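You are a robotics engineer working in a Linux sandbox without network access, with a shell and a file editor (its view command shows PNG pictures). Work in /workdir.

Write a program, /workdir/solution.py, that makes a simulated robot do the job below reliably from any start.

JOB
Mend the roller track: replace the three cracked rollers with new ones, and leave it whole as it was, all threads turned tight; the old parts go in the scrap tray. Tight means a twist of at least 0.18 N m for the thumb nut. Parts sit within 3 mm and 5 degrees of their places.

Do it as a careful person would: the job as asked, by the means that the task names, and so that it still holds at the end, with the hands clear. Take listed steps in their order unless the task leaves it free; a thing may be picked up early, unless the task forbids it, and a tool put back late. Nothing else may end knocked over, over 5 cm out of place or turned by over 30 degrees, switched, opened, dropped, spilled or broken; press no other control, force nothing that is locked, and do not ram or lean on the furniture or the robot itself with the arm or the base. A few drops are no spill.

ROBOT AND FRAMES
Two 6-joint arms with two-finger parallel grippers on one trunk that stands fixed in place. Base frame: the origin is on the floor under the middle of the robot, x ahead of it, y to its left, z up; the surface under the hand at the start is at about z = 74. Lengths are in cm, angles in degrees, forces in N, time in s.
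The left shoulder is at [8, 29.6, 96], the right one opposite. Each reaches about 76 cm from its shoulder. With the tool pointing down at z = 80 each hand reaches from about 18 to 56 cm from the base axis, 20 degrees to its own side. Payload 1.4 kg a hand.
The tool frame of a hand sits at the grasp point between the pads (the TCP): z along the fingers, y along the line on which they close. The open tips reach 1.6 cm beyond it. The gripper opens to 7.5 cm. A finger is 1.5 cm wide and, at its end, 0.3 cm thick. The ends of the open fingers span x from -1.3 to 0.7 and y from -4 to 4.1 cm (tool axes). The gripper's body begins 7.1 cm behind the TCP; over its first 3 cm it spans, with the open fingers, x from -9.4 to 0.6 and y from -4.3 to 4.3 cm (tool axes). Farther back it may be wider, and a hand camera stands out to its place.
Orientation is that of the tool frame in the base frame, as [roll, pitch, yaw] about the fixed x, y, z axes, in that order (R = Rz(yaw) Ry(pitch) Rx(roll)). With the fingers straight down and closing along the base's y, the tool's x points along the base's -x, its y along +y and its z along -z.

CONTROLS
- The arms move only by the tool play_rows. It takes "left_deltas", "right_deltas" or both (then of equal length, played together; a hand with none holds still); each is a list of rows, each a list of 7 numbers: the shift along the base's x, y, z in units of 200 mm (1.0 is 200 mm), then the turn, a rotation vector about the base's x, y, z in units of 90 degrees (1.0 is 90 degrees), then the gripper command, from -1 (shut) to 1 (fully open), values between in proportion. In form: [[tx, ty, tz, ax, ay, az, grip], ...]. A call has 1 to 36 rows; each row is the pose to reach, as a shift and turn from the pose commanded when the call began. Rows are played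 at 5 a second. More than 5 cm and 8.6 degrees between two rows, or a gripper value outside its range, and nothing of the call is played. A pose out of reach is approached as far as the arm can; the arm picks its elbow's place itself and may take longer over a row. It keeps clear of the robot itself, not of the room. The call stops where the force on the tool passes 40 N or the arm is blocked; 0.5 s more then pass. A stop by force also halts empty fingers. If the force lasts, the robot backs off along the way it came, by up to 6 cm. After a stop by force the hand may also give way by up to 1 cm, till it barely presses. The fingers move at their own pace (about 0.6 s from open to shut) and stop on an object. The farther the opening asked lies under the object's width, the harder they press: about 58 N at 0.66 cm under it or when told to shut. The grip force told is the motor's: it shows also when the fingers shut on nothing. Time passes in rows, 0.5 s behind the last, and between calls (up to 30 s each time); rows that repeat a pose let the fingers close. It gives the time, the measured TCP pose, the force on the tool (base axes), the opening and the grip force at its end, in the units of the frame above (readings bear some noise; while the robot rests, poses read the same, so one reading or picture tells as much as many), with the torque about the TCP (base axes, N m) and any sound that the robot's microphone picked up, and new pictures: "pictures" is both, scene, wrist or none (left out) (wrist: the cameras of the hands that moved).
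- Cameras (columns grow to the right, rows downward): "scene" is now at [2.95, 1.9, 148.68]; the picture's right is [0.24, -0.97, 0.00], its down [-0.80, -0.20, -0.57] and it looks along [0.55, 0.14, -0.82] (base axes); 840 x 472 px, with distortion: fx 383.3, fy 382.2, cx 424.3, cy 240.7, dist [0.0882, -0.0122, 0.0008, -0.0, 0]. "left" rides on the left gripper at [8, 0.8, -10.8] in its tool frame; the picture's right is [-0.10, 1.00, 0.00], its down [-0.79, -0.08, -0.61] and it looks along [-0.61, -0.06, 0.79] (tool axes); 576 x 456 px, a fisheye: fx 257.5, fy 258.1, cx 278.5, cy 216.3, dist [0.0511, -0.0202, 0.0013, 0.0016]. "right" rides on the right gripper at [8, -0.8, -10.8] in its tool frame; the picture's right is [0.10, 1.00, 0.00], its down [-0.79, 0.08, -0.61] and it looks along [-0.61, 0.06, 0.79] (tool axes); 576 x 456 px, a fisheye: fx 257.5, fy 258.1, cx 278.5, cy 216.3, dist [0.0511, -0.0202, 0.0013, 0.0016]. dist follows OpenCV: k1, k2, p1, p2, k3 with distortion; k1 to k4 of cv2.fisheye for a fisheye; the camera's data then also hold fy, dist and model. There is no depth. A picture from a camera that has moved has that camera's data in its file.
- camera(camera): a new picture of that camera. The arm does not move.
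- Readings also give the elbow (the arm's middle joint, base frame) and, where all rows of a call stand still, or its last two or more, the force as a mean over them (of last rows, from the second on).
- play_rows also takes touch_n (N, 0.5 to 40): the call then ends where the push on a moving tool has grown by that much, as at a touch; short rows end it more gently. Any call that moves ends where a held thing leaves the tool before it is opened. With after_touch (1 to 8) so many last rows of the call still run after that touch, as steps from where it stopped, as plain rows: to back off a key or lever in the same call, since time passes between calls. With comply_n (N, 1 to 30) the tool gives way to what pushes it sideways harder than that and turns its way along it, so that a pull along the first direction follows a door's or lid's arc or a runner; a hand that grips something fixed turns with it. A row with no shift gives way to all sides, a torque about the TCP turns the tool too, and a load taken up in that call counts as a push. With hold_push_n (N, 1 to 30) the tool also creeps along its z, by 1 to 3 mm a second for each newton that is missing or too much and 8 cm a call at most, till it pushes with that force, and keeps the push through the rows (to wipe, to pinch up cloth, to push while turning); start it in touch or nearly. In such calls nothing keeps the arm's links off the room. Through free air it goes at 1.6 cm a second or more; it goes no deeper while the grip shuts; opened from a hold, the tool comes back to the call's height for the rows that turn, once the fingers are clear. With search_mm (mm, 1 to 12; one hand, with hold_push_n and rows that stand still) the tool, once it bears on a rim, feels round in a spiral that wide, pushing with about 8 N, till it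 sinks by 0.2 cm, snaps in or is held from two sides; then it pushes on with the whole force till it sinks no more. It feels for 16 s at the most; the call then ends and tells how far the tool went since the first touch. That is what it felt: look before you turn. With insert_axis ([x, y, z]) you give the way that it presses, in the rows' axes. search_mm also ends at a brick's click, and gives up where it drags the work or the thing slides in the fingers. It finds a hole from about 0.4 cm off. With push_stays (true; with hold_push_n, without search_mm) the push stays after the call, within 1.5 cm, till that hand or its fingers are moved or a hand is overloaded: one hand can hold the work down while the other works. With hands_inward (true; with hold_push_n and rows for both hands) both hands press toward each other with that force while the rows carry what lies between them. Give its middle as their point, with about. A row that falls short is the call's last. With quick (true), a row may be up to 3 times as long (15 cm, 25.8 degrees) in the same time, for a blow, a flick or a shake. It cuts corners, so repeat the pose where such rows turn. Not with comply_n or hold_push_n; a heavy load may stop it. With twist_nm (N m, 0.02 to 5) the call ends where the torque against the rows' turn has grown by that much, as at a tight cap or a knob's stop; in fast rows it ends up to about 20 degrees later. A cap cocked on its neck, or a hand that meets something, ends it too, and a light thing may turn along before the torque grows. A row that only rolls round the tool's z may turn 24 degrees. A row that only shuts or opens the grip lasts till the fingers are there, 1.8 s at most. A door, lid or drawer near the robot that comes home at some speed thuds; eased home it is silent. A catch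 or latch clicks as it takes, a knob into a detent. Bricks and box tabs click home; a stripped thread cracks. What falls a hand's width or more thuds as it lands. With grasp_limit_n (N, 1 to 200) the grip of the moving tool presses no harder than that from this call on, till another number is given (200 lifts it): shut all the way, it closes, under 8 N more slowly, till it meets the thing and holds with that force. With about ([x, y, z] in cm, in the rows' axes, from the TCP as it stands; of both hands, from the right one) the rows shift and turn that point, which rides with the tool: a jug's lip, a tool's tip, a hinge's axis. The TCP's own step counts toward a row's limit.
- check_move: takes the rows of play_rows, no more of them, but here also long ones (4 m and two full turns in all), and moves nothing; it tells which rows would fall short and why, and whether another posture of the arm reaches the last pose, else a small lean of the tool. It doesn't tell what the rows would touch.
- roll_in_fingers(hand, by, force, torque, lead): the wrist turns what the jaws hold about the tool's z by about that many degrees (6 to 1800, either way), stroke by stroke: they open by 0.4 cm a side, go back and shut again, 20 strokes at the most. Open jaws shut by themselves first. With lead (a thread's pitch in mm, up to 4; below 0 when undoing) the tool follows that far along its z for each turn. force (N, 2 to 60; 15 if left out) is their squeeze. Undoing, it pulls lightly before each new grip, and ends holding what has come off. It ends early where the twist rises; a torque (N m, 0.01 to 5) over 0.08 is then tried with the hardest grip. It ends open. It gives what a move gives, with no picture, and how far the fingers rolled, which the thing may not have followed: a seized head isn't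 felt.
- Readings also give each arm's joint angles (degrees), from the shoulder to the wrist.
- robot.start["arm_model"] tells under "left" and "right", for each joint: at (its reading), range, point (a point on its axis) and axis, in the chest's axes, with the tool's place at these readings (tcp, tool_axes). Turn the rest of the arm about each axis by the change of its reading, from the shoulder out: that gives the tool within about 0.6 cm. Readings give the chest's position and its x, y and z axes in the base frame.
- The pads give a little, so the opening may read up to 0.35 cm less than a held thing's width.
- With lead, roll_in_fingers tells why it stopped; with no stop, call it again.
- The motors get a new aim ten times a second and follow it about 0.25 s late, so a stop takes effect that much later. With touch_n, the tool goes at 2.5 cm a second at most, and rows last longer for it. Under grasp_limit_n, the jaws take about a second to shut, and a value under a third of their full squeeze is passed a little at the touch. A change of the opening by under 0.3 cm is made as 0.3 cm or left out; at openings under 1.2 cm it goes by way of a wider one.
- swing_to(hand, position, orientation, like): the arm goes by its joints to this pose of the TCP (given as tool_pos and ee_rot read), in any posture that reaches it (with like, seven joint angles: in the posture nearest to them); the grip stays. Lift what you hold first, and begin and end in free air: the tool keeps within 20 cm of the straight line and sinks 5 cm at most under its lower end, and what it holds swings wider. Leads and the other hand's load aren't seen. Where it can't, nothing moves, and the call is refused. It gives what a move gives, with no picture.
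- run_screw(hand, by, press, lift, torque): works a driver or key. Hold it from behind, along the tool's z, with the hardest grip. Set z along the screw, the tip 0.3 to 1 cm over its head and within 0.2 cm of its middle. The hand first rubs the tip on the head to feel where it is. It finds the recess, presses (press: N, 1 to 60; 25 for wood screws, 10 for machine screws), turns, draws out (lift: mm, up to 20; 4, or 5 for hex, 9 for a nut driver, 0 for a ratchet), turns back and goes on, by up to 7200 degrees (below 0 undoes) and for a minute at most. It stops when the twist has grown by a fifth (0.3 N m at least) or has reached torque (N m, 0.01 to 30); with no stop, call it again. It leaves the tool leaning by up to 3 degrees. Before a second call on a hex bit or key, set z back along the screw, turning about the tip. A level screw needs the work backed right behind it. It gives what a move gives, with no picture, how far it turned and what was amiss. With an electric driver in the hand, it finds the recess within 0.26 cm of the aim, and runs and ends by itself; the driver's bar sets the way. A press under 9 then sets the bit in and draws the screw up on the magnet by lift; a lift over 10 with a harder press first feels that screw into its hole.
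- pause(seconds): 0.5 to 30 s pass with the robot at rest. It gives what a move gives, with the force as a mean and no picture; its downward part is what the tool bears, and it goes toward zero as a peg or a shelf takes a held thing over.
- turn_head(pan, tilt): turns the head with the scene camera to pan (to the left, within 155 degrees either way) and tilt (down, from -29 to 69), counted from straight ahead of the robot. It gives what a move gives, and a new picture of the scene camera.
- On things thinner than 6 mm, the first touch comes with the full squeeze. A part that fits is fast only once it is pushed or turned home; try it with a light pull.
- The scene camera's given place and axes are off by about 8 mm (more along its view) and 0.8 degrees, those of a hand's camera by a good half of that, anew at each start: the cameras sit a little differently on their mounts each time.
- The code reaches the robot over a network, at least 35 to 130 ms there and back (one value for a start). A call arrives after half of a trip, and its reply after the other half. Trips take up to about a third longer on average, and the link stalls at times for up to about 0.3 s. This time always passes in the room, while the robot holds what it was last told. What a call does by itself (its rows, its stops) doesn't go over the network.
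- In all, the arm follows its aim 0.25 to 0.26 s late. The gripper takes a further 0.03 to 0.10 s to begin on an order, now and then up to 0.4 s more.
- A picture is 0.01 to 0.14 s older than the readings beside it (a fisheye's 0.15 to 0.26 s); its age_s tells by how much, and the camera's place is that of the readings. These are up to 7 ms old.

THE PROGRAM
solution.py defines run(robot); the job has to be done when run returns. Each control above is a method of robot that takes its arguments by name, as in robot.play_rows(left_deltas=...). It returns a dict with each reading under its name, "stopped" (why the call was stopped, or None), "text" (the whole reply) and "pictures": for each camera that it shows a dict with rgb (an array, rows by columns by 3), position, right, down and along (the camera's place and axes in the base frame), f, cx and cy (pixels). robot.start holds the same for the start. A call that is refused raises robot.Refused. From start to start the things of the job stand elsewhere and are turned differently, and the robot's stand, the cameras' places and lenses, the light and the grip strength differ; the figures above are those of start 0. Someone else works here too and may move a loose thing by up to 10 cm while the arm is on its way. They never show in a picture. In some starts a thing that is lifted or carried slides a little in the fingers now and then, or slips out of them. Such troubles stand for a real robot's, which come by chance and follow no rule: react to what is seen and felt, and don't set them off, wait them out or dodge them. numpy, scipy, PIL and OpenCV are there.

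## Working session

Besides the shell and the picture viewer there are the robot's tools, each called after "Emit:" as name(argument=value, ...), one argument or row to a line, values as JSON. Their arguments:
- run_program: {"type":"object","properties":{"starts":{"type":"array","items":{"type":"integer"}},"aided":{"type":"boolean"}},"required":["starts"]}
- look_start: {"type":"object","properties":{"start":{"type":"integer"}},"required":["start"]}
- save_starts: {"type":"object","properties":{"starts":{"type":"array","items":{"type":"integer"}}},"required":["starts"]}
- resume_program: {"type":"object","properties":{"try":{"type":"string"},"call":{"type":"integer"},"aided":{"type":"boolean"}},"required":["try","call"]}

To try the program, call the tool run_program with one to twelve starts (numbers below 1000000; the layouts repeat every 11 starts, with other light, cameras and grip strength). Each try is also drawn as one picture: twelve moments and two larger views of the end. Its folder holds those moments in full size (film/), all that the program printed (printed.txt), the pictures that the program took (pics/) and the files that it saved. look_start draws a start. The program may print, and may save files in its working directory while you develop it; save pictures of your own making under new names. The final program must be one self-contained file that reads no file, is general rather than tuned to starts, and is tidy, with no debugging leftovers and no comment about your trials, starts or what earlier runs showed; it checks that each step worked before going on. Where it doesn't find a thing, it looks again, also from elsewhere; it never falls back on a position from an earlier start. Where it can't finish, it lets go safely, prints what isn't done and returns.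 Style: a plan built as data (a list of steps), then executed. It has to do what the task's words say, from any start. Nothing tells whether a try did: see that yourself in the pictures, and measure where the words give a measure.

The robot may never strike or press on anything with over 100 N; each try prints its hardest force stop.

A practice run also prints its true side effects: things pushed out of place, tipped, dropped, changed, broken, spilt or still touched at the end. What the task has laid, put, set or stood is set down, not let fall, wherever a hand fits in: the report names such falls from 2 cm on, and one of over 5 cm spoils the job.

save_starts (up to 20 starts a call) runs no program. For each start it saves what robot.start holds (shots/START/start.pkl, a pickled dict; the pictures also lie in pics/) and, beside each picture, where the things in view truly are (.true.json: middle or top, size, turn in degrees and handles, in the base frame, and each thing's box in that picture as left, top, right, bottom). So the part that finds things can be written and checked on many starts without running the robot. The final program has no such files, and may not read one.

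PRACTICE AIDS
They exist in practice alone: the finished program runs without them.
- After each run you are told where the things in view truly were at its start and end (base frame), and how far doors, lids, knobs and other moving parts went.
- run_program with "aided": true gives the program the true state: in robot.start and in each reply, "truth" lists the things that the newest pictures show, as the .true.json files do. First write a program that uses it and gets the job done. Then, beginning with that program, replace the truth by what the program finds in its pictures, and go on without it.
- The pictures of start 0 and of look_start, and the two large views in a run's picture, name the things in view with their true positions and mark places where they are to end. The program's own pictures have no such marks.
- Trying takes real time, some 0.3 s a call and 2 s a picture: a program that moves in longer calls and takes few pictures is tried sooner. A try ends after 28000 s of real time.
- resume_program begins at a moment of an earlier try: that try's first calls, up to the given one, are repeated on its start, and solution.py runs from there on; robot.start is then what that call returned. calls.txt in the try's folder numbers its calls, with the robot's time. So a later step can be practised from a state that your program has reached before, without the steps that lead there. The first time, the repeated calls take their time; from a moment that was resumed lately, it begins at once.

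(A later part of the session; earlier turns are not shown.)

```bash
cd /workdir && ls && ls src runs && cat src/a_geometry.py src/b_vision.py
```

```text
base.py
dev.py
exp1.py
exp2.py
exp3.py
exp4.py
exp5.py
exp6.py
exp7.py
ff3.py
ff4.py
fingerfit.py
fingerfit2.py
kin.py
mont.py
pics
runs
shots
solution.py
src
start0
t1.py
t2.py
t3.py
tmp
xlib.py
runs:
002_start0
003_start10
003_start3
003_start5
003_start6
005_start5
006_start5
007_start21
007_start5
008_start5
009_start21
009_start5

src:
a_geometry.py
b_vision.py
import cv2
import numpy as np
from scipy.spatial.transform import Rotation


# ---------------------------------------------------------------- rigid motions (cm, degrees)

def pose(xyz=(0, 0, 0), turn=(0, 0, 0)):
    """4x4 pose from a place and a rotation vector."""
    T = np.eye(4)
    T[:3, :3] = cv2.Rodrigues(np.radians(np.asarray(turn, float)))[0]
    T[:3, 3] = xyz
    return T


def inv(T):
    out = np.eye(4)
    out[:3, :3] = T[:3, :3].T
    out[:3, 3] = -T[:3, :3].T @ T[:3, 3]
    return out


def apply(T, points):
    return np.asarray(points, float) @ T[:3, :3].T + T[:3, 3]


def turn_of(T):
    return Rotation.from_matrix(T[:3, :3]).as_rotvec(degrees=True)


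def twist_of(T):
    return np.r_[T[:3, 3], turn_of(T)]


def yaw_of(T):
    return np.degrees(np.arctan2(T[1, 0], T[0, 0]))


def flat(x, y, z, yaw=0.0):
    return pose((x, y, z), (0, 0, yaw))


def unit(v):
    return v / (np.linalg.norm(v, axis=-1, keepdims=True) + 1e-12)


def hand_pose(xyz, yaw=0.0, lean=0.0):
    """Tool pose: fingers down, leant forward by lean, closing across the direction yaw."""
    return flat(*xyz, yaw) @ pose(turn=(0, 180 - lean, 0))


# ---------------------------------------------------------------- pictures

class View:
    """One picture with its lens, its colour measures and the pixels that may be used."""

    def __init__(self, picture):
        self.lens = picture
        self.read = np.eye(4)
        self.read[:3, :3] = Rotation.from_matrix(
            np.c_[picture["right"], picture["down"], picture["along"]]).as_matrix()
        self.read[:3, 3] = picture["position"]
        self.fisheye = picture.get("model") == "fisheye"
        rgb = picture["rgb"].astype(np.float32)
        self.size = rgb.shape[1::-1]
        lit = cv2.blur(rgb.sum(2), (9, 9)) > 24
        self.rgb = cv2.GaussianBlur(rgb * np.float32(70 / rgb[lit].mean()), (0, 0), 0.7)
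        r, g, b = cv2.split(self.rgb)
        self.sharp = {"yellow": (r + g) / 2 - b, "blue": b - (r + g) / 2, "red": r - g,
                      "light": (r + g + b) / 3, "dark": -(r + g + b) / 3}
        r, g, b = cv2.split(cv2.GaussianBlur(self.rgb, (0, 0), 1.0))
        total = r + g + b + 30
        self.tint = {"yellow": np.clip(((np.minimum(r, 1.1 * g) - b) / total - 0.08) / 0.12, 0, 1),
                     "blue": np.clip(((b - np.maximum(r, 0.9 * g)) / total - 0.07) / 0.1, 0, 1),
                     "red": np.clip(((r - np.maximum(1.5 * g, b)) / total - 0.02) / 0.1, 0, 1)}
        self.free = np.ones(rgb.shape[:2], np.uint8)
        if self.fisheye:
            v, u = np.indices(self.free.shape)
            self.free[np.hypot(u - picture["cx"], v - picture["cy"]) > 1.08 * picture["f"]] = 0

    def project(self, X):
        """Pixels of points given in the camera's frame."""
        k = self.lens["dist"]
        x, y, z = X[..., 0], X[..., 1], X[..., 2]
        if self.fisheye:
            r = np.hypot(x, y) + 1e-9
            t = np.arctan2(r, z)
            t2 = t * t
            s = t * (1 + t2 * (k[0] + t2 * (k[1] + t2 * (k[2] + t2 * k[3])))) / r
            x, y = s * x, s * y
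        else:
            x, y = x / np.maximum(z, 1e-3), y / np.maximum(z, 1e-3)
            r2 = np.minimum(x * x + y * y, 3.5)
            s = 1 + r2 * (k[0] + r2 * (k[1] + r2 * k[4]))
            x, y = (s * x + 2 * k[2] * x * y + k[3] * (r2 + 2 * x * x),
                    s * y + 2 * k[3] * x * y + k[2] * (r2 + 2 * y * y))
        return np.stack([self.lens["f"] * x + self.lens["cx"],
                         self.lens.get("fy", self.lens["f"]) * y + self.lens["cy"]], -1)

    @staticmethod
    def sample(image, uv, mode=cv2.INTER_LINEAR):
        uv = np.asarray(uv, np.float32)
        if uv.size == 0:
            return np.zeros(uv.shape[:-1] + image.shape[2:], image.dtype)
        out = cv2.remap(image, uv.reshape(len(uv), -1, 2), None, mode)
        return out.reshape(uv.shape[:-1] + image.shape[2:])

    def usable(self, uv):
        return self.sample(self.free, uv, cv2.INTER_NEAREST) > 0

    def find_edges(self, uv, normal, colours, reach):
        """Distance along each outward normal to where that colour ends, and how clear it is."""
        steps = np.arange(-reach - 1.5, reach + 1.6, 0.5)
        tangent = normal[:, ::-1] * [1, -1]
        grid = (uv[:, None, None] + steps[None, :, None, None] * normal[:, None, None]
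                + np.array([-1.5, 0, 1.5])[None, None, :, None] * tangent[:, None, None])
        level = np.zeros(grid.shape[:2])
        for colour in set(colours):
            pick = colours == colour
            by_tint = reach > 3 and colour in self.tint
            image = 40 * self.tint[colour] if by_tint else self.sharp[colour]
            level[pick] = self.sample(image, grid[pick]).mean(2)
        free = self.usable(grid[:, :, 1])
        fall = np.where(free[:, :-4] & free[:, 4:], level[:, :-4] - level[:, 4:], 0)
        at = steps[2:-2]
        k = np.argmax(fall[:, 1:-1] * np.exp(-0.35 * (at[1:-1] / reach) ** 2), 1) + 1
        rows = np.arange(len(k))
        a, b, c = fall[rows, k - 1], fall[rows, k], fall[rows, k + 1]
        peak = (b >= 0.97 * np.maximum(a, c)) & (np.minimum(a, c) > 0)
        shift = np.clip(0.5 * (a - c) / np.minimum(a - 2 * b + c, -1e-6), -1, 1)
        return at[k] + 0.5 * shift, np.clip((b - 3) / 10, 0, 1) * peak


# ---------------------------------------------------------------- shapes

class Box:
    def __init__(self, centre, size, colour=None, weight=1.0):
        self.centre, self.half = np.array(centre, float), np.array(size, float) / 2
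        self.colour, self.weight = colour, weight

    def outline(self, eye, gap):
        """Points on the outline seen from eye, the outline's direction and the way inward."""
        eye, out = eye - self.centre, []
        for a, b, c in ((0, 1, 2), (1, 2, 0), (2, 0, 1)):
            for sb, sc in ((1, 1), (1, -1), (-1, 1), (-1, -1)):
                if (sb * eye[b] > self.half[b]) == (sc * eye[c] > self.half[c]):
                    continue
                n = max(2, int(2 * self.half[a] / (gap if self.half[a] > 2 else gap / 2)))
                row = np.zeros((n, 3, 3))
                row[:, 0, a] = np.linspace(-1, 1, n + 2)[1:-1] * self.half[a]
                row[:, 0, b], row[:, 0, c] = sb * self.half[b], sc * self.half[c]
                row[:, 0] += self.centre
                row[:, 1, a] = 1
                row[:, 2, b], row[:, 2, c] = -sb, -sc
                out.append(row)
        return np.concatenate(out) if out else np.zeros((0, 3, 3))

    def hides(self, eye, points):
        d = points - eye
        d = np.where(np.abs(d) < 1e-9, 1e-9, d)
        a, b = (self.centre - self.half - eye) / d, (self.centre + self.half - eye) / d
        enter, leave = np.minimum(a, b).max(1), np.maximum(a, b).min(1)
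        return (enter < leave) & (enter < 0.995) & (leave > 0)


class Cylinder:
    """ends: the weight of the end circles in a fit; a length of nought makes a disc."""

    def __init__(self, centre, axis, radius, length, colour=None, weight=1.0, ends=True):
        self.centre, self.radius, self.half = np.array(centre, float), radius, length / 2
        self.axes = np.roll(np.eye(3), -axis, 0)
        self.colour, self.weight, self.ends = colour, weight, ends

    def outline(self, eye, gap):
        e = self.axes @ (eye - self.centre)
        away, facing, out = np.hypot(e[1], e[2]), np.arctan2(e[2], e[1]), []
        spread = np.arccos(min(1.0, self.radius / away)) if self.half > 0 else 0.0

        def add(along, angle, straight):
            along, angle = np.broadcast_arrays(along, angle)
            c, s, zero = np.cos(angle), np.sin(angle), np.zeros(len(angle))
            point = np.c_[along, self.radius * c, self.radius * s]
            way = np.c_[zero + 1, zero, zero] if straight else np.c_[zero, -s, c]
            inward = np.c_[zero if straight else -np.sign(along), -c, -s]
            out.append(np.stack([point, way, inward], 1))

        if spread > 0:
            n = max(2, int(2 * self.half / gap))
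            for side in (-1, 1):
                add(np.linspace(-1, 1, n + 2)[1:-1] * self.half, facing + side * spread, True)
        if self.ends:
            n = max(12, int(4 * np.pi * self.radius / gap))
            angle = (np.arange(n) + 0.5) / n * 2 * np.pi - np.pi
            for end in ((-1, 1) if self.half > 0 else (np.sign(e[0]),)):
                seen = end * e[0] > self.half
                keep = np.abs(angle) > spread if seen else np.abs(angle) < spread
                add(end * self.half, facing + angle[keep], False)
        if not out:
            return np.zeros((0, 3, 3))
        rows = np.concatenate(out) @ self.axes
        rows[:, 0] += self.centre
        return rows

    def hides(self, eye, points):
        e, d = self.axes @ (eye - self.centre), (points - eye) @ self.axes.T
        a = d[:, 1] ** 2 + d[:, 2] ** 2 + 1e-12
        b = d[:, 1] * e[1] + d[:, 2] * e[2]
        root = b * b - a * (e[1] ** 2 + e[2] ** 2 - self.radius ** 2)
        s = np.sqrt(np.maximum(root, 0))
        along = np.where(np.abs(d[:, 0]) < 1e-9, 1e-9, d[:, 0])
        u, v = (-self.half - e[0]) / along, (self.half - e[0]) / along
        enter = np.maximum((-b - s) / a, np.minimum(u, v))
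        leave = np.minimum((-b + s) / a, np.maximum(u, v))
        return (root > 0) & (enter < leave) & (enter < 0.995) & (leave > 0)


class Line:
    """A fixed edge from a to b, with its colour on the side that inward points to."""

    def __init__(self, a, b, inward, colour, weight=1.0):
        self.a, self.b, self.inward = np.array(a, float), np.array(b, float), np.array(inward, float)
        self.colour, self.weight = colour, weight

    def outline(self, eye, gap):
        n = max(2, int(np.linalg.norm(self.b - self.a) / gap))
        points = self.a + ((np.arange(n) + 0.5) / n)[:, None] * (self.b - self.a)
        return np.stack(np.broadcast_arrays(points, unit(self.b - self.a), self.inward), 1)

    def hides(self, eye, points):
        return np.zeros(len(points), bool)


# ---------------------------------------------------------------- fitting shapes to a picture

class Fit:
    """Pose of a set of shapes in the camera's frame, found from their edges in one picture.

    guess and spread (cm and degrees along the shapes' axes, or a covariance) say what is known
    beforehand; others are (shapes, pose) pairs that may stand in front.
    """

    def __init__(self, view, shapes, guess, spread, others=(), reaches=(12, 8, 5, 3, 2.5, 2),
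                 gap=0.5, begin=None):
        self.view, self.shapes, self.others, self.gap = view, shapes, others, gap
        self.T = guess if begin is None else begin
        spread = np.asarray(spread, float)
        known = np.linalg.inv(spread if spread.ndim == 2 else np.diag(spread ** 2))
        self.info, self.share, self.count = np.zeros((6, 6)), 0.0, 0
        for reach in reaches:
            points, uv, normal, colours, weight = self.edges()
            if len(points) < 6:
                break
            offset, clear = view.find_edges(uv, normal, colours, reach)
            target = uv + offset[:, None] * normal
            for scale in (0.6, 0.35, 0.25):
                miss, slope = self.misses(points, normal, target)
                w = weight * clear / (1 + (miss / max(scale * reach, 0.6)) ** 2) ** 2
                self.info = slope.T @ (slope * w[:, None]) / (1.0 + reach / 4) ** 2
                pull = slope.T @ (w * miss) / (1.0 + reach / 4) ** 2
                step = np.linalg.solve(self.info + known, pull - known @ twist_of(inv(guess) @ self.T))
                self.T = self.T @ pose(step[:3], step[3:])
            good = (np.abs(miss) < 1.2) & (clear > 0.15)
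            self.count, self.share = int(good.sum()), float(weight @ good / weight.sum())
            self.last = uv, normal, miss, clear, colours, points
        self.covariance = np.linalg.inv(self.info + known)

    def edges(self):
        eye = inv(self.T)[:3, 3]
        drawn = [(s, s.outline(eye, self.gap)) for s in self.shapes if s.colour]
        rows = np.concatenate([r for _, r in drawn])
        owner = np.concatenate([np.full(len(r), k) for k, (_, r) in enumerate(drawn)])
        points, way, inward = rows[:, 0], rows[:, 1], rows[:, 2]
        across = unit(np.cross(way, points - eye))
        across *= -np.sign(np.sum(across * inward, 1))[:, None]
        uv = self.view.project(apply(self.T, points))
        keep = self.view.usable(uv)
        margin = across * np.linalg.norm(points - eye, axis=1)[:, None] * 0.008
        for shapes, T in ((self.shapes, self.T), *self.others):
            to = inv(T) @ self.T
            probes = apply(to, np.vstack([points + margin, points - margin]))
            for shape in shapes:
                own = np.array([s is shape and shapes is self.shapes for s, _ in drawn])[owner]
                keep &= own | ~shape.hides(apply(to, eye), probes).reshape(2, -1).any(0)
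        points, uv, way, across, owner = (a[keep] for a in (points, uv, way, across, owner))
        normal = unit(self.view.project(apply(self.T, points + 0.05 * way)) - uv)[:, ::-1] * [1, -1]
        outward = self.view.project(apply(self.T, points + 0.05 * across)) - uv
        normal *= np.sign(np.sum(normal * outward, 1))[:, None]
        return (points, uv, normal, np.array([s.colour for s, _ in drawn])[owner],
                np.array([s.weight for s, _ in drawn])[owner])

    def misses(self, points, normal, target):
        uv = self.view.project(apply(self.T, points))
        moved = [self.view.project(apply(self.T @ pose(d[:3], d[3:]), points)) for d in 1e-3 * np.eye(6)]
        return (np.sum((target - uv) * normal, 1),
                np.stack([np.sum((m - uv) * normal, 1) for m in moved], 1) / 1e-3)
```

```bash
cd /workdir && cat xlib.py dev.py kin.py && cat exp7.py && cat t1.py
```

```text
import pickle
V=np.array([(0.72,2.0,-4.16),(0.73,1.56,-3.13),(0.71,0.756,-1.17),(0.70,0.339,1.20),(0.69,0.26,1.565),(0.68,0.027,1.57),(-0.36,0.013,1.61),(-1.69,0.014,0.17),(-4.05,0.17,-2.49)])
def toolpose(r,h):
    T=np.eye(4); T[:3,:3]=Rotation.from_euler('xyz',r[h+'_ee_rot'],degrees=True).as_matrix(); T[:3,3]=r[h+'_tool_pos']; return T
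class X:
    def __init__(s,robot):
        s.r=robot; s.last=robot.start; s.grip={h:robot.start[h+'_gripper_width']/3.75-1 for h in ('left','right')}; s.log=[]
        s.grip={h:min(1,g) for h,g in s.grip.items()}; s.truth=robot.start.get('truth')
    def T(s,h='left'): return toolpose(s.last,h)
    def note(s,tag,r):
        if 'left_tool_pos' in r: s.last=r
        if r.get('truth'): s.truth=r['truth']
        s.log.append((tag,r)); return r
    def extra(s):
        return [l for l in s.last['text'].split('\n') if not l.startswith(('time','left_','right_','chest','head','left joints','right joints'))]
    def show(s,tag='',h='left'):
        r=s.last; f=lambda a,n=1:np.round(a,n).tolist(); T=inv(s.W)@s.T(h)
        print(tag,'t',r['time'],'p',f(T[:3,3],2),'F',r[h+'_force'],'M',r[h+'_moment'],'w',r[h+'_gripper_width'],r[h+'_gripper_force'],r['stopped'] or '',*s.extra())
    def things(s,*names,near=None,within=4):
        for t in s.truth:
            if 'centre' in t and any(n in t['name'] for n in names):
                p=apply(inv(s.W),t['centre'])
                if near is None or np.linalg.norm(p-near)<within: print('   ',t['name'],np.round(p,2).tolist(),'yaw',t['yaw'],'tilt',t['tilt'],t['foot_top_z'])
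    def rel(s,d,rv=(0,0,0),h='left',grip=None,step=3.,astep=7.,hold=1,tag='rel',**kw):
        d=np.array(d,float); rv=np.array(rv,float)
        if grip is not None: s.grip[h]=grip
        n=int(max(1,np.ceil(np.linalg.norm(d)/step),np.ceil(np.linalg.norm(rv)/astep)))
        rows=[[*(d*k/n/20),*(rv*k/n/90),s.grip[h]] for k in range(1,n+1)]
        rows+= [rows[-1]]*hold
        return s.note(tag,s.r.play_rows(**{h+'_deltas':[list(map(float,r)) for r in rows]},**kw))
    def go(s,T,h='left',n=1,**kw):
        for _ in range(n):
            T0=s.T(h); r=s.rel(T[:3,3]-T0[:3,3],turn_of(T@inv(T0)),h,**kw)
        return r
    def cam(s,c='left',tag='cam'):
        r=s.r.camera(camera=c); r['reading']={k:v for k,v in s.last.items() if k!='pictures'}; return s.note(tag,r)
    def save(s): pickle.dump(s.log,open('log.pkl','wb'))
W5=flat(54.6,13.3,74,4.0)
class Y(X):
    def __init__(s,robot):
        X.__init__(s,robot); s.cmd={h:s.T(h) for h in ('left','right')}
        for h in s.grip:
            if robot.start[h+'_gripper_force']>5: s.grip[h]=-1
    def to(s,T,h='left',fix=0,tol=.07,**kw):
        c=s.cmd[h]; r=s.rel(T[:3,3]-c[:3,3],turn_of(T@inv(c)),h,**kw); s.cmd[h]=T.copy()
        if r['stopped'] or s.extra(): s.show('!!',h); s.cmd[h]=s.T(h)
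        for _ in range(fix):
            m=s.T(h); d=T[:3,3]-m[:3,3]; a=turn_of(T@inv(m))
            if np.linalg.norm(d)<tol and np.linalg.norm(a)<.5: break
            s.by(d*.8,a*.8,h)
        return r
    def by(s,d,a=(0,0,0),h='left',**kw):
        T=pose(turn=a)@s.cmd[h]; T[:3,3]=s.cmd[h][:3,3]+d; return s.to(T,h,**kw)
    def jaw(s,w,h='left',**kw): return s.rel((0,0,0),h=h,grip=max(-1,min(1,w/3.75-1)),hold=1,**kw)
import glob,pickle,sys,json
for _f in ['a_geometry','b_vision']: exec(open(f'/workdir/src/{_f}.py').read())
np.set_printoptions(precision=2,suppress=True,linewidth=170)
def toolpose(r,h):
    T=np.eye(4); T[:3,:3]=Rotation.from_euler('xyz',r[h+'_ee_rot'],degrees=True).as_matrix(); T[:3,3]=r[h+'_tool_pos']; return T
def draw(view,fits,s=2,crop=None):
    im=(255*np.clip(view.lens['rgb']/max(120,np.percentile(view.lens['rgb'],99.5)),0,1)**.7).astype(np.uint8)[:,:,::-1]
    im=cv2.resize(np.ascontiguousarray(im),None,fx=s,fy=s,interpolation=cv2.INTER_CUBIC)
    for c in cv2.findContours(cv2.resize(view.free,None,fx=s,fy=s,interpolation=0),cv2.RETR_LIST,cv2.CHAIN_APPROX_NONE)[0]: im[c[:,0,1],c[:,0,0]]=(160,160,0)
    for f in fits:
        if not hasattr(f,'last'): continue
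        uv,n,miss,clear,col,P=f.last; uv=view.project(apply(f.T,P))
        for p,m,c in zip(uv,miss,clear):
            cv2.circle(im,tuple(np.round(((p+.5)*s-.5)*4).astype(int)),4,(0,255,0) if abs(m)<1.2 and c>.15 else (0,0,255) if c>.15 else (255,0,255),-1,cv2.LINE_AA,2)
    if crop: x,y,w,h=crop; im=im[int(y*s):int((y+h)*s),int(x*s):int((x+w)*s)]
    return im
def tile(ims,cols,out='/workdir/tmp/a.png'):
    h=max(i.shape[0] for i in ims); w=max(i.shape[1] for i in ims)
    ims=[np.pad(i,((0,h-i.shape[0]),(0,w-i.shape[1]),(0,0))) for i in ims]
    while len(ims)%cols: ims.append(np.zeros_like(ims[0]))
    cv2.imwrite(out,np.vstack([np.hstack(ims[i:i+cols]) for i in range(0,len(ims),cols)]))
import numpy as np, pickle
from scipy.spatial.transform import Rotation as Rot
from base import *
J=[0,1,3,4,5,6]
class Kin:
    def __init__(s,start,h):
        m=start['arm_model'][h]; s.c=np.array(start['chest position']); 
        s.at=np.array(m['at'])[J]; s.rng=np.array(m['range'])[J]
        s.pt=np.array(m['point'])[J]+s.c; s.ax=np.array(m['axis'])[J]; s.ax/=np.linalg.norm(s.ax,axis=1)[:,None]
        s.tcp=np.array(m['tcp'])+s.c; s.R=np.array(m['tool_axes']).T
    def fk(s,q,jac=False):
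        R=np.eye(3); t=np.zeros(3); P=[];A=[]
        for i in range(6):
            P.append(R@s.pt[i]+t); A.append(R@s.ax[i])
            Ri=Rot.from_rotvec(s.ax[i]*np.radians(q[i]-s.at[i])).as_matrix()
            t=R@(s.pt[i]-Ri@s.pt[i])+t; R=R@Ri
        p=R@s.tcp+t; R=R@s.R
        if not jac: return p,R
        P=np.array(P);A=np.array(A)
        return p,R,np.vstack([np.cross(A,p-P).T,A.T]),P,A
    def ik(s,p,R,q=None):
        q=np.array([15,45,70,50,90,15.] if q is None else q,float)
        for _ in range(60):
            p0,R0,Jm,_,_=s.fk(q,True)
            e=np.r_[p-p0,20*Rot.from_matrix(R@R0.T).as_rotvec()]; Jm[3:]*=20
            if np.linalg.norm(e)<1e-3: break
            dq=np.degrees(np.linalg.solve(Jm.T@Jm+0.5*np.eye(6),Jm.T@e))
            q=np.clip(q+dq/max(1,np.abs(dq).max()/15),s.rng[:,0],s.rng[:,1])
        return q,np.linalg.norm(e)
if __name__=='__main__':
    st=pickle.load(open('shots/0/start.pkl','rb')); k=Kin(st,'left')
    L=pickle.load(open('runs/002_start0/log.pkl','rb'))
    for t,r in L[::3]:
        if 'left_tool_pos' in r:
            p,R=k.fk(np.array(r['left_joint angles'])[J]); print(np.round(p-r['left_tool_pos'],2),np.round(Rot.from_matrix(R@rot(r['left_ee_rot']).T).as_rotvec(degrees=True),2))
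    np.set_printoptions(precision=0,suppress=True)
    for name,p in [('nearnut',[46.1,11.8,81.3]),('nearnut up',[46.1,11.8,85]),('farnut',[63.5,13.4,81.3]),('r5',[56,-.3,78.5]),('r5 up',[56,-.3,85]),('r5near',[52,-.7,78.5]),('tray',[52.8,-16,77]),('trayup',[52.8,-16,83]),('tray1',[57.8,-11,77]),('rest',[56.9,49.8,77]),('rest2',[52,55.5,84])]:
        for yaw in (0,-30):
            print(name,yaw,[(t,int(q[2]) if e<.05 else -1) for t in (0,10,20,30,40,50,60) for q,e in [k.ik(np.array(p),ori(yaw,t))]])
J=[0,1,3,4,5,6]
class Kin:
    def __init__(s,start,h):
        m=start['arm_model'][h]; s.c=np.array(start['chest position']); 
        s.at=np.array(m['at'])[J]; s.pt=np.array(m['point'])[J]+s.c; s.ax=unit(np.array(m['axis'])[J]); s.tcp=np.array(m['tcp'])+s.c
    def jac(s,q):
        T=np.eye(4); P=[];A=[]
        for i in range(6):
            P.append(apply(T,s.pt[i])); A.append(T[:3,:3]@s.ax[i]); T=T@pose(s.pt[i])@pose(turn=s.ax[i]*(q[i]-s.at[i]))@pose(-s.pt[i])
        P=np.array(P);A=np.array(A); return np.vstack([np.cross(A,apply(T,s.tcp)-P).T*np.pi/180,A.T])
def run(robot):
    x=Y(robot); x.W=np.eye(4); rng=np.random.default_rng(1); out=[]; k=Kin(robot.start,'left')
    x.to(hand_pose([28,-38,97]),'right')
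    db=np.array([.2,.5,.45,.25,.22,.24])
    seqs={'none':[], 'a':[2,-1.8,1.5,-1.2,.9,-.6,.3],'b':[1.6,1.6,-1.3,-1.3,1,1,-.7,-.7,.4,.4],'c':[4,-3.6,3.1,-2.6,2.1,-1.6,1.2,-.8,.4],'d':[1,-1,1,-1,.8,-.8,.6,-.6,.3,-.3],'e':[2,-2,2,-2,1.7,-1.5,1.3,-1.1,.9,-.7,.5,-.3]}
    for c in (hand_pose((45,13,86),5,0),hand_pose((53,5,88),5,35)):
        x.to(c); Jm=k.jac(np.array(x.last['left_joint angles'])[J]); d=Jm@(db*[1,1,-1,1,-1,1]); print(d)
        for off in ((0,0,2),(0,0,-2),(2,1,0),(-2,-1,0)):
            for name,seq in seqs.items():
                x.to(pose(off)@c,hold=0); o=np.array(off,float)
                rows=[[*(-o/2/20),0,0,0,1],[*(-o/20),0,0,0,1]]+[[*((-o+a*d[:3])/20),*(a*d[3:]/90),1] for a in seq+[0,0]]
                x.note('d',robot.play_rows(left_deltas=rows)); x.cmd['left']=c
                out.append((name,np.r_[x.T()[:3,3]-c[:3,3],turn_of(x.T()@inv(c))]))
        np.set_printoptions(precision=2,suppress=True,linewidth=150)
        for name in seqs:
            a=np.array([e for n,e in out if n==name]); print(name,a.mean(0),a.std(0))
        out=[]
from dev import *
import time
def track():
    S=[]
    for sx in (-1,1):
        S+=[Box((8.7*sx,0,5.4),(2,32.4,1.6),'yellow'),Box((8.7*sx,0,2.3),(2,32.4,4.6)),Cylinder((8.7*sx,0,7.3),2,1.45,.8)]
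    for k,y in enumerate((13,7.8,2.6,-2.6,-7.8,-13)):
        S.append(Cylinder((0,y,4),0,1.6,15,'light' if k in (0,2,5) else 'blue',.3 if k in (0,2,5) else 1,ends=False))
    return S
out={}
for st in (5,3,10,6):
  L=pickle.load(open(f'runs/003_start{st}/log.pkl','rb')); ims=[]; res=[]
  t=[t for t in json.load(open(f'shots/{st}/pics/000_scene.true.json'))['things'] if t['name']=='track frame'][0]
  W=flat(*t['centre'][:2],74,t['yaw']+90); E=np.eye(4); print(st)
  for tag,r in L:
    if tag=='rel' and 'left' in r['pictures']:
        v=View(r['pictures']['left'])
        cv2.fillPoly(v.free,[np.array([[205,180],[222,200],[225,325],[280,300],[345,295],[335,165],[355,165],[480,300],[480,456],[95,456],[95,300]])],0)
        g=inv(v.read)@W; t0=time.time()
        fs=[Fit(v,track(),g,[3,3,3,8,8,8],reaches=(25,20,15,10,6,4,3,2.5,2),begin=pose(turn=d)@g) for d in [(0,0,0),(3,0,0),(-3,0,0),(6,0,0),(-6,0,0),(0,4,0),(0,-4,0)]]
        f=max(fs,key=lambda f:f.count); C=W@inv(f.T); Tt=toolpose(r,'left'); true=C@inv(v.read)@Tt
        print(f.count,round(f.share,2),true[:3,3]-Tt[:3,3],turn_of(true@inv(Tt)),np.sqrt(np.diag(f.covariance)),r['left_joint angles'],round(time.time()-t0,1))
        ims.append(draw(v,[f],1.5,(0,0,576,340))); res.append((r,C,v.read))
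  out[st]=res
  if st==5: tile([ims[i] for i in (0,1,2,7,12,13)],2)
pickle.dump(out,open('tmp/poses.pkl','wb'))
```

View /workdir/start0/pics/000_scene.png

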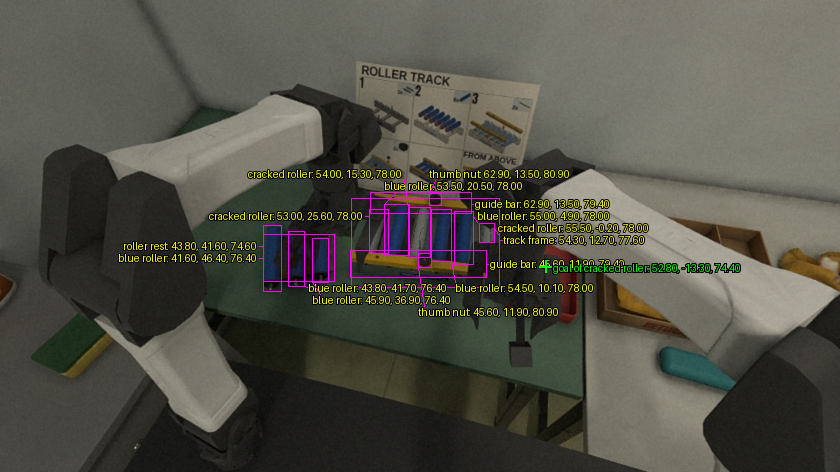

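```bash
cd /workdir && cat exp6.py && cat ff4.py && cat runs/008_start5/printed.txt | cut -c1-250 | tail -50 && ls runs/008_start5/pics && python3 -c "
import json
d=json.load(open('shots/5/pics/000_scene.true.json'))
for t in d['things']: print(t)
print(d.keys())"
```

```text
def run(robot):
    x=Y(robot); W=x.W=W5
    x.to(W@hand_pose((-17,22,12),0)); x.to(W@hand_pose((-17,22,3),0),fix=2); x.cam(); x.things('nut')
    x.to(W@hand_pose((-17,22,1.6),0),step=.5); x.show('down'); x.jaw(5); x.cam(); x.things('nut'); x.by((0,0,6)); x.cam()
    x.to(W@hand_pose((-8.7,0,13),0),fix=1); x.cam()
    x.to(W@hand_pose((-8.7,0,11),-90),fix=2); x.jaw(3.6); x.cam()
    x.to(W@hand_pose((-8.75,-.1,6.5),-90),fix=3,step=1.5); x.show('bar'); x.cam(); x.jaw(0,grasp_limit_n=50); x.show('shut'); x.cam()
    for k in range(4): x.by((0,0,1)); x.show('lift'); x.cam(); x.things('bar',near=(-8.7,0,7))
    x.to(W@hand_pose((-16,0,11),-90)); x.cam(); x.to(W@hand_pose((-16,0,3),-90),fix=2); x.cam(); x.things('bar')
    x.to(W@hand_pose((-16,0,1.4),-90),step=.5); x.show('down'); x.jaw(5); x.by((0,0,9)); x.cam(); x.things('bar')
    x.jaw(7.5)
    for p,yaw,lean in [((-8.7,0,13),-90,0),((-8.7,0,11),0,0),((-8.7,10,10),0,0),((-8.7,10,10),0,25),((-7,13,10),-60,10),((-3,13,12),0,30),((3,10,12),0,35)]:
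        x.to(W@hand_pose(p,yaw,lean),fix=1); x.cam()
    x.save()
from dev import *
V,X,ids,NOM=pickle.load(open('tmp/ff3.pkl','rb'))
def fingers(w):
    S=[]
    for sg in (-1,1):
        P=(V+[0,w/2,0])*[1,sg,1]
        for a in range(2,10): S.append(Line(P[a],P[a+1],(0,-sg,0) if a<6 else (0,0,-1) if a==6 else (0,sg,0),'dark'))
    return S
out=[]
for st in range(31):
    s=pickle.load(open(f'shots/{st}/start.pkl','rb'))
    for h in ('left','right'):
        v=View(s['pictures'][h]); S=fingers(s[h+'_gripper_width']); g=inv(NOM[h])
        pts=np.concatenate([l.outline(None,.25) for l in S]); 
        D=np.stack(np.meshgrid(*[np.arange(-1.4,1.41,.1)]*3),-1).reshape(-1,3)
        a=v.sample(v.sharp['light'],v.project(apply(g,pts[None,:,0]+D[:,None]+.12*pts[None,:,2]))); b=v.sample(v.sharp['light'],v.project(apply(g,pts[None,:,0]+D[:,None]-.12*pts[None,:,2])))
        d=D[np.argmax(np.clip(b-a,-10,12).mean(1))]
        f=Fit(v,S,g,[1,1,1,.3,.3,.3],reaches=(4,3,2,2),gap=.25,begin=g@pose(d))
        c=inv(f.T); x=c[:3,3]-NOM[h][:3,3]
        if f.share>.6: out.append(np.r_[x,f.share,h=='left'])
out=np.array(out); print(len(out),out.mean(0),out.std(0),[out[out[:,4]==k].mean(0) for k in (0,1)],np.abs(out).max(0))
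for st in range(11,31):
    T={t['name']:t for c in ('scene','left','right') for t in json.load(open(f'shots/{st}/pics/000_{c}.true.json'))['things']}
    print(st,[(T[n].get('centre',T[n].get('top'))[:2],T[n]['yaw']) for n in ('track frame','scrap','roller rest') if n in T]) if st<15 or st>27 else 0
    thumb nut [-16.6, 22.01, 1.9] yaw 98.0 tilt 1 [75.1, 76.7]
    thumb nut [8.62, -0.0, 6.9] yaw -85.0 tilt 0 [80.2, 81.7]
down t 232.7 p [-16.99, 22.05, 2.13] F [-0.7, -1.1, 0.3] M [0.01, -0.01, -0.04] w 2.86 31.3 
    thumb nut [-16.51, 21.91, 0.7] yaw 98.0 tilt 0 [74.0, 75.5]
    thumb nut [8.62, -0.0, 6.9] yaw -85.0 tilt 0 [80.2, 81.7]
bar t 250.6 p [-8.9, -0.08, 6.13] F [0.9, -1.3, -0.2] M [-0.01, 0.01, 0.0] w 3.61 0.1 
shut t 252.0 p [-8.8, -0.09, 6.08] F [0.2, -0.3, 0.6] M [0.0, -0.07, -0.08] w 1.99 52.8 
lift t 253.1 p [-8.85, -0.0, 6.11] F [0.8, 1.0, -4.7] M [0.09, 0.09, -0.07] w 1.99 53.1 
    guide bar [-8.83, -0.08, 5.4] yaw -85.0 tilt 0 [78.6, 80.2]
lift t 254.3 p [-8.86, 0.01, 6.15] F [-0.3, 0.6, -8.8] M [0.07, -0.01, -0.08] w 1.99 53.3 
    guide bar [-8.83, -0.08, 5.4] yaw -85.0 tilt 0 [78.6, 80.2]
lift t 255.5 p [-8.85, 0.01, 6.3] F [1.5, 0.5, -12.9] M [0.23, -0.05, -0.07] w 1.99 53.2 
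    guide bar [-8.83, -0.08, 5.5] yaw -86.0 tilt 0 [78.7, 80.3]
lift t 256.7 p [-8.73, -0.03, 6.81] F [1.6, 1.3, -14.4] M [0.1, 0.02, -0.07] w 1.99 53.2 
    guide bar [-8.73, -0.09, 6.0] yaw -85.0 tilt 0 [79.2, 80.8]
    guide bar [-15.66, -0.31, 5.4] yaw -85.0 tilt 2 [78.6, 80.3]
    guide bar [1.8, -0.13, 5.4] yaw -85.0 tilt 0 [78.6, 80.2]
down t 264.1 p [-15.57, -0.17, 5.88] F [-2.8, -1.2, 18.9] M [0.0, 0.14, -0.09] w 1.99 53.4 
    guide bar [-15.66, -0.31, 5.4] yaw -85.0 tilt 0 [78.6, 80.2]
    guide bar [1.8, -0.13, 5.4] yaw -85.0 tilt 0 [78.6, 80.2]
172_left.json
172_left.png
175_left.json
175_left.png
177_left.json
177_left.png
180_left.json
180_left.png
186_left.json
186_left.png
191_left.json
191_left.png
193_left.json
193_left.png
195_left.json
195_left.png
197_left.json
197_left.png
200_left.json
200_left.png
202_left.json
202_left.png
204_left.json
204_left.png
208_left.json
208_left.png
212_left.json
212_left.png
217_left.json
217_left.png
220_left.json
220_left.png
223_left.json
223_left.png
226_left.json
226_left.png
230_left.json
230_left.png
233_left.json
233_left.png
236_left.json
236_left.png
{'name': 'track frame', 'centre': [54.6, 13.3, 77.6], 'size': [32.4, 19.4, 7.3], 'yaw': -86.0, 'tilt': 0, 'foot_top_z': [74.0, 81.3], 'box': [344, 189, 476, 276]}
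{'name': 'blue roller', 'centre': [53.8, 48.0, 76.4], 'size': [3.2, 3.2, 17.8], 'yaw': -100.0, 'tilt': 90, 'foot_top_z': [74.6, 78.2], 'box': [259, 186, 306, 240]}
{'name': 'blue roller', 'centre': [54.0, 21.1, 78.0], 'size': [3.2, 3.2, 17.8], 'yaw': -86.0, 'tilt': 90, 'foot_top_z': [76.4, 79.6], 'box': [377, 196, 400, 246]}
{'name': 'blue roller', 'centre': [52.9, 42.9, 76.4], 'size': [3.2, 3.2, 17.8], 'yaw': -100.0, 'tilt': 90, 'foot_top_z': [74.6, 78.2], 'box': [279, 223, 295, 246]}
{'name': 'blue roller', 'centre': [54.8, 10.7, 78.0], 'size': [3.2, 3.2, 17.8], 'yaw': -86.0, 'tilt': 90, 'foot_top_z': [76.4, 79.6], 'box': [423, 199, 443, 251]}
{'name': 'blue roller', 'centre': [55.2, 5.5, 78.0], 'size': [3.2, 3.2, 17.8], 'yaw': -86.0, 'tilt': 90, 'foot_top_z': [76.4, 79.6], 'box': [446, 202, 463, 253]}
{'name': 'blue roller', 'centre': [52.1, 37.8, 76.4], 'size': [3.2, 3.2, 17.8], 'yaw': -100.0, 'tilt': 90, 'foot_top_z': [74.6, 78.2], 'box': [300, 246, 309, 254]}
{'name': 'guide bar', 'centre': [45.9, 12.7, 79.4], 'size': [32.4, 2.0, 1.6], 'yaw': -86.0, 'tilt': 0, 'foot_top_z': [78.6, 80.2], 'box': [343, 241, 458, 265]}
{'name': 'guide bar', 'centre': [63.3, 13.9, 79.4], 'size': [32.4, 2.0, 1.6], 'yaw': -86.0, 'tilt': 0, 'foot_top_z': [78.6, 80.2], 'box': [368, 185, 455, 203]}
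{'name': 'thumb nut', 'centre': [45.9, 12.7, 80.9], 'size': [2.9, 2.9, 1.5], 'yaw': -86.0, 'tilt': 0, 'foot_top_z': [80.2, 81.7], 'box': [409, 243, 424, 257]}
{'name': 'thumb nut', 'centre': [63.3, 13.9, 80.9], 'size': [2.9, 2.9, 1.5], 'yaw': -86.0, 'tilt': 0, 'foot_top_z': [80.2, 81.7], 'box': [420, 184, 432, 196]}
{'name': 'cracked roller', 'centre': [53.6, 26.3, 78.0], 'size': [3.2, 3.2, 17.8], 'yaw': -86.0, 'tilt': 90, 'foot_top_z': [76.4, 79.6], 'box': [355, 214, 366, 243]}
{'name': 'cracked roller', 'centre': [54.4, 15.9, 78.0], 'size': [3.2, 3.2, 17.8], 'yaw': -86.0, 'tilt': 90, 'foot_top_z': [76.4, 79.6], 'box': [400, 198, 421, 248]}
{'name': 'cracked roller', 'centre': [55.5, 0.4, 78.0], 'size': [3.2, 3.2, 17.8], 'yaw': -86.0, 'tilt': 90, 'foot_top_z': [76.4, 79.6], 'box': [470, 220, 484, 239]}
{'name': 'scrap', 'top': [52.8, -13.3, 74.4], 'size': [13.4, 21.9], 'yaw': -90.0}
{'name': 'scrap tray', 'centre': [52.8, -13.3, 76.0], 'size': [14.0, 22.5, 4.0], 'yaw': -90.0, 'tilt': 0, 'foot_top_z': [74.0, 78.0], 'box': [548, 255, 571, 309]}
dict_keys(['time_s', 'things'])
```

```bash
cd /workdir && ls runs/003_start5/pics | head -50; python3 - <<'E'
import cv2,glob
f=sorted(glob.glob('/workdir/runs/003_start5/pics/*scene.png'))
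print(f)
im=cv2.imread(f[-1]); c=cv2.resize(im[40:330,230:640],None,fx=3,fy=3,interpolation=cv2.INTER_CUBIC); cv2.imwrite('/workdir/tmp/a.png',c)
E
```

```text
000_left.json
000_left.png
000_right.json
000_right.png
000_scene.json
000_scene.png
004_left.json
004_left.png
004_right.json
004_right.png
005_left.json
005_left.png
005_right.json
005_right.png
006_left.json
006_left.png
006_right.json
006_right.png
007_left.json
007_left.png
007_right.json
007_right.png
009_left.json
009_left.png
009_right.json
009_right.png
013_scene.json
013_scene.png
015_left.json
015_left.png
018_left.json
018_left.png
020_left.json
020_left.png
023_left.json
023_left.png
025_left.json
025_left.png
028_left.json
028_left.png
031_left.json
031_left.png
033_left.json
033_left.png
036_left.json
036_left.png
038_left.json
038_left.png
041_left.json
041_left.png
['/workdir/runs/003_start5/pics/000_scene.png', '/workdir/runs/003_start5/pics/013_scene.png']
```

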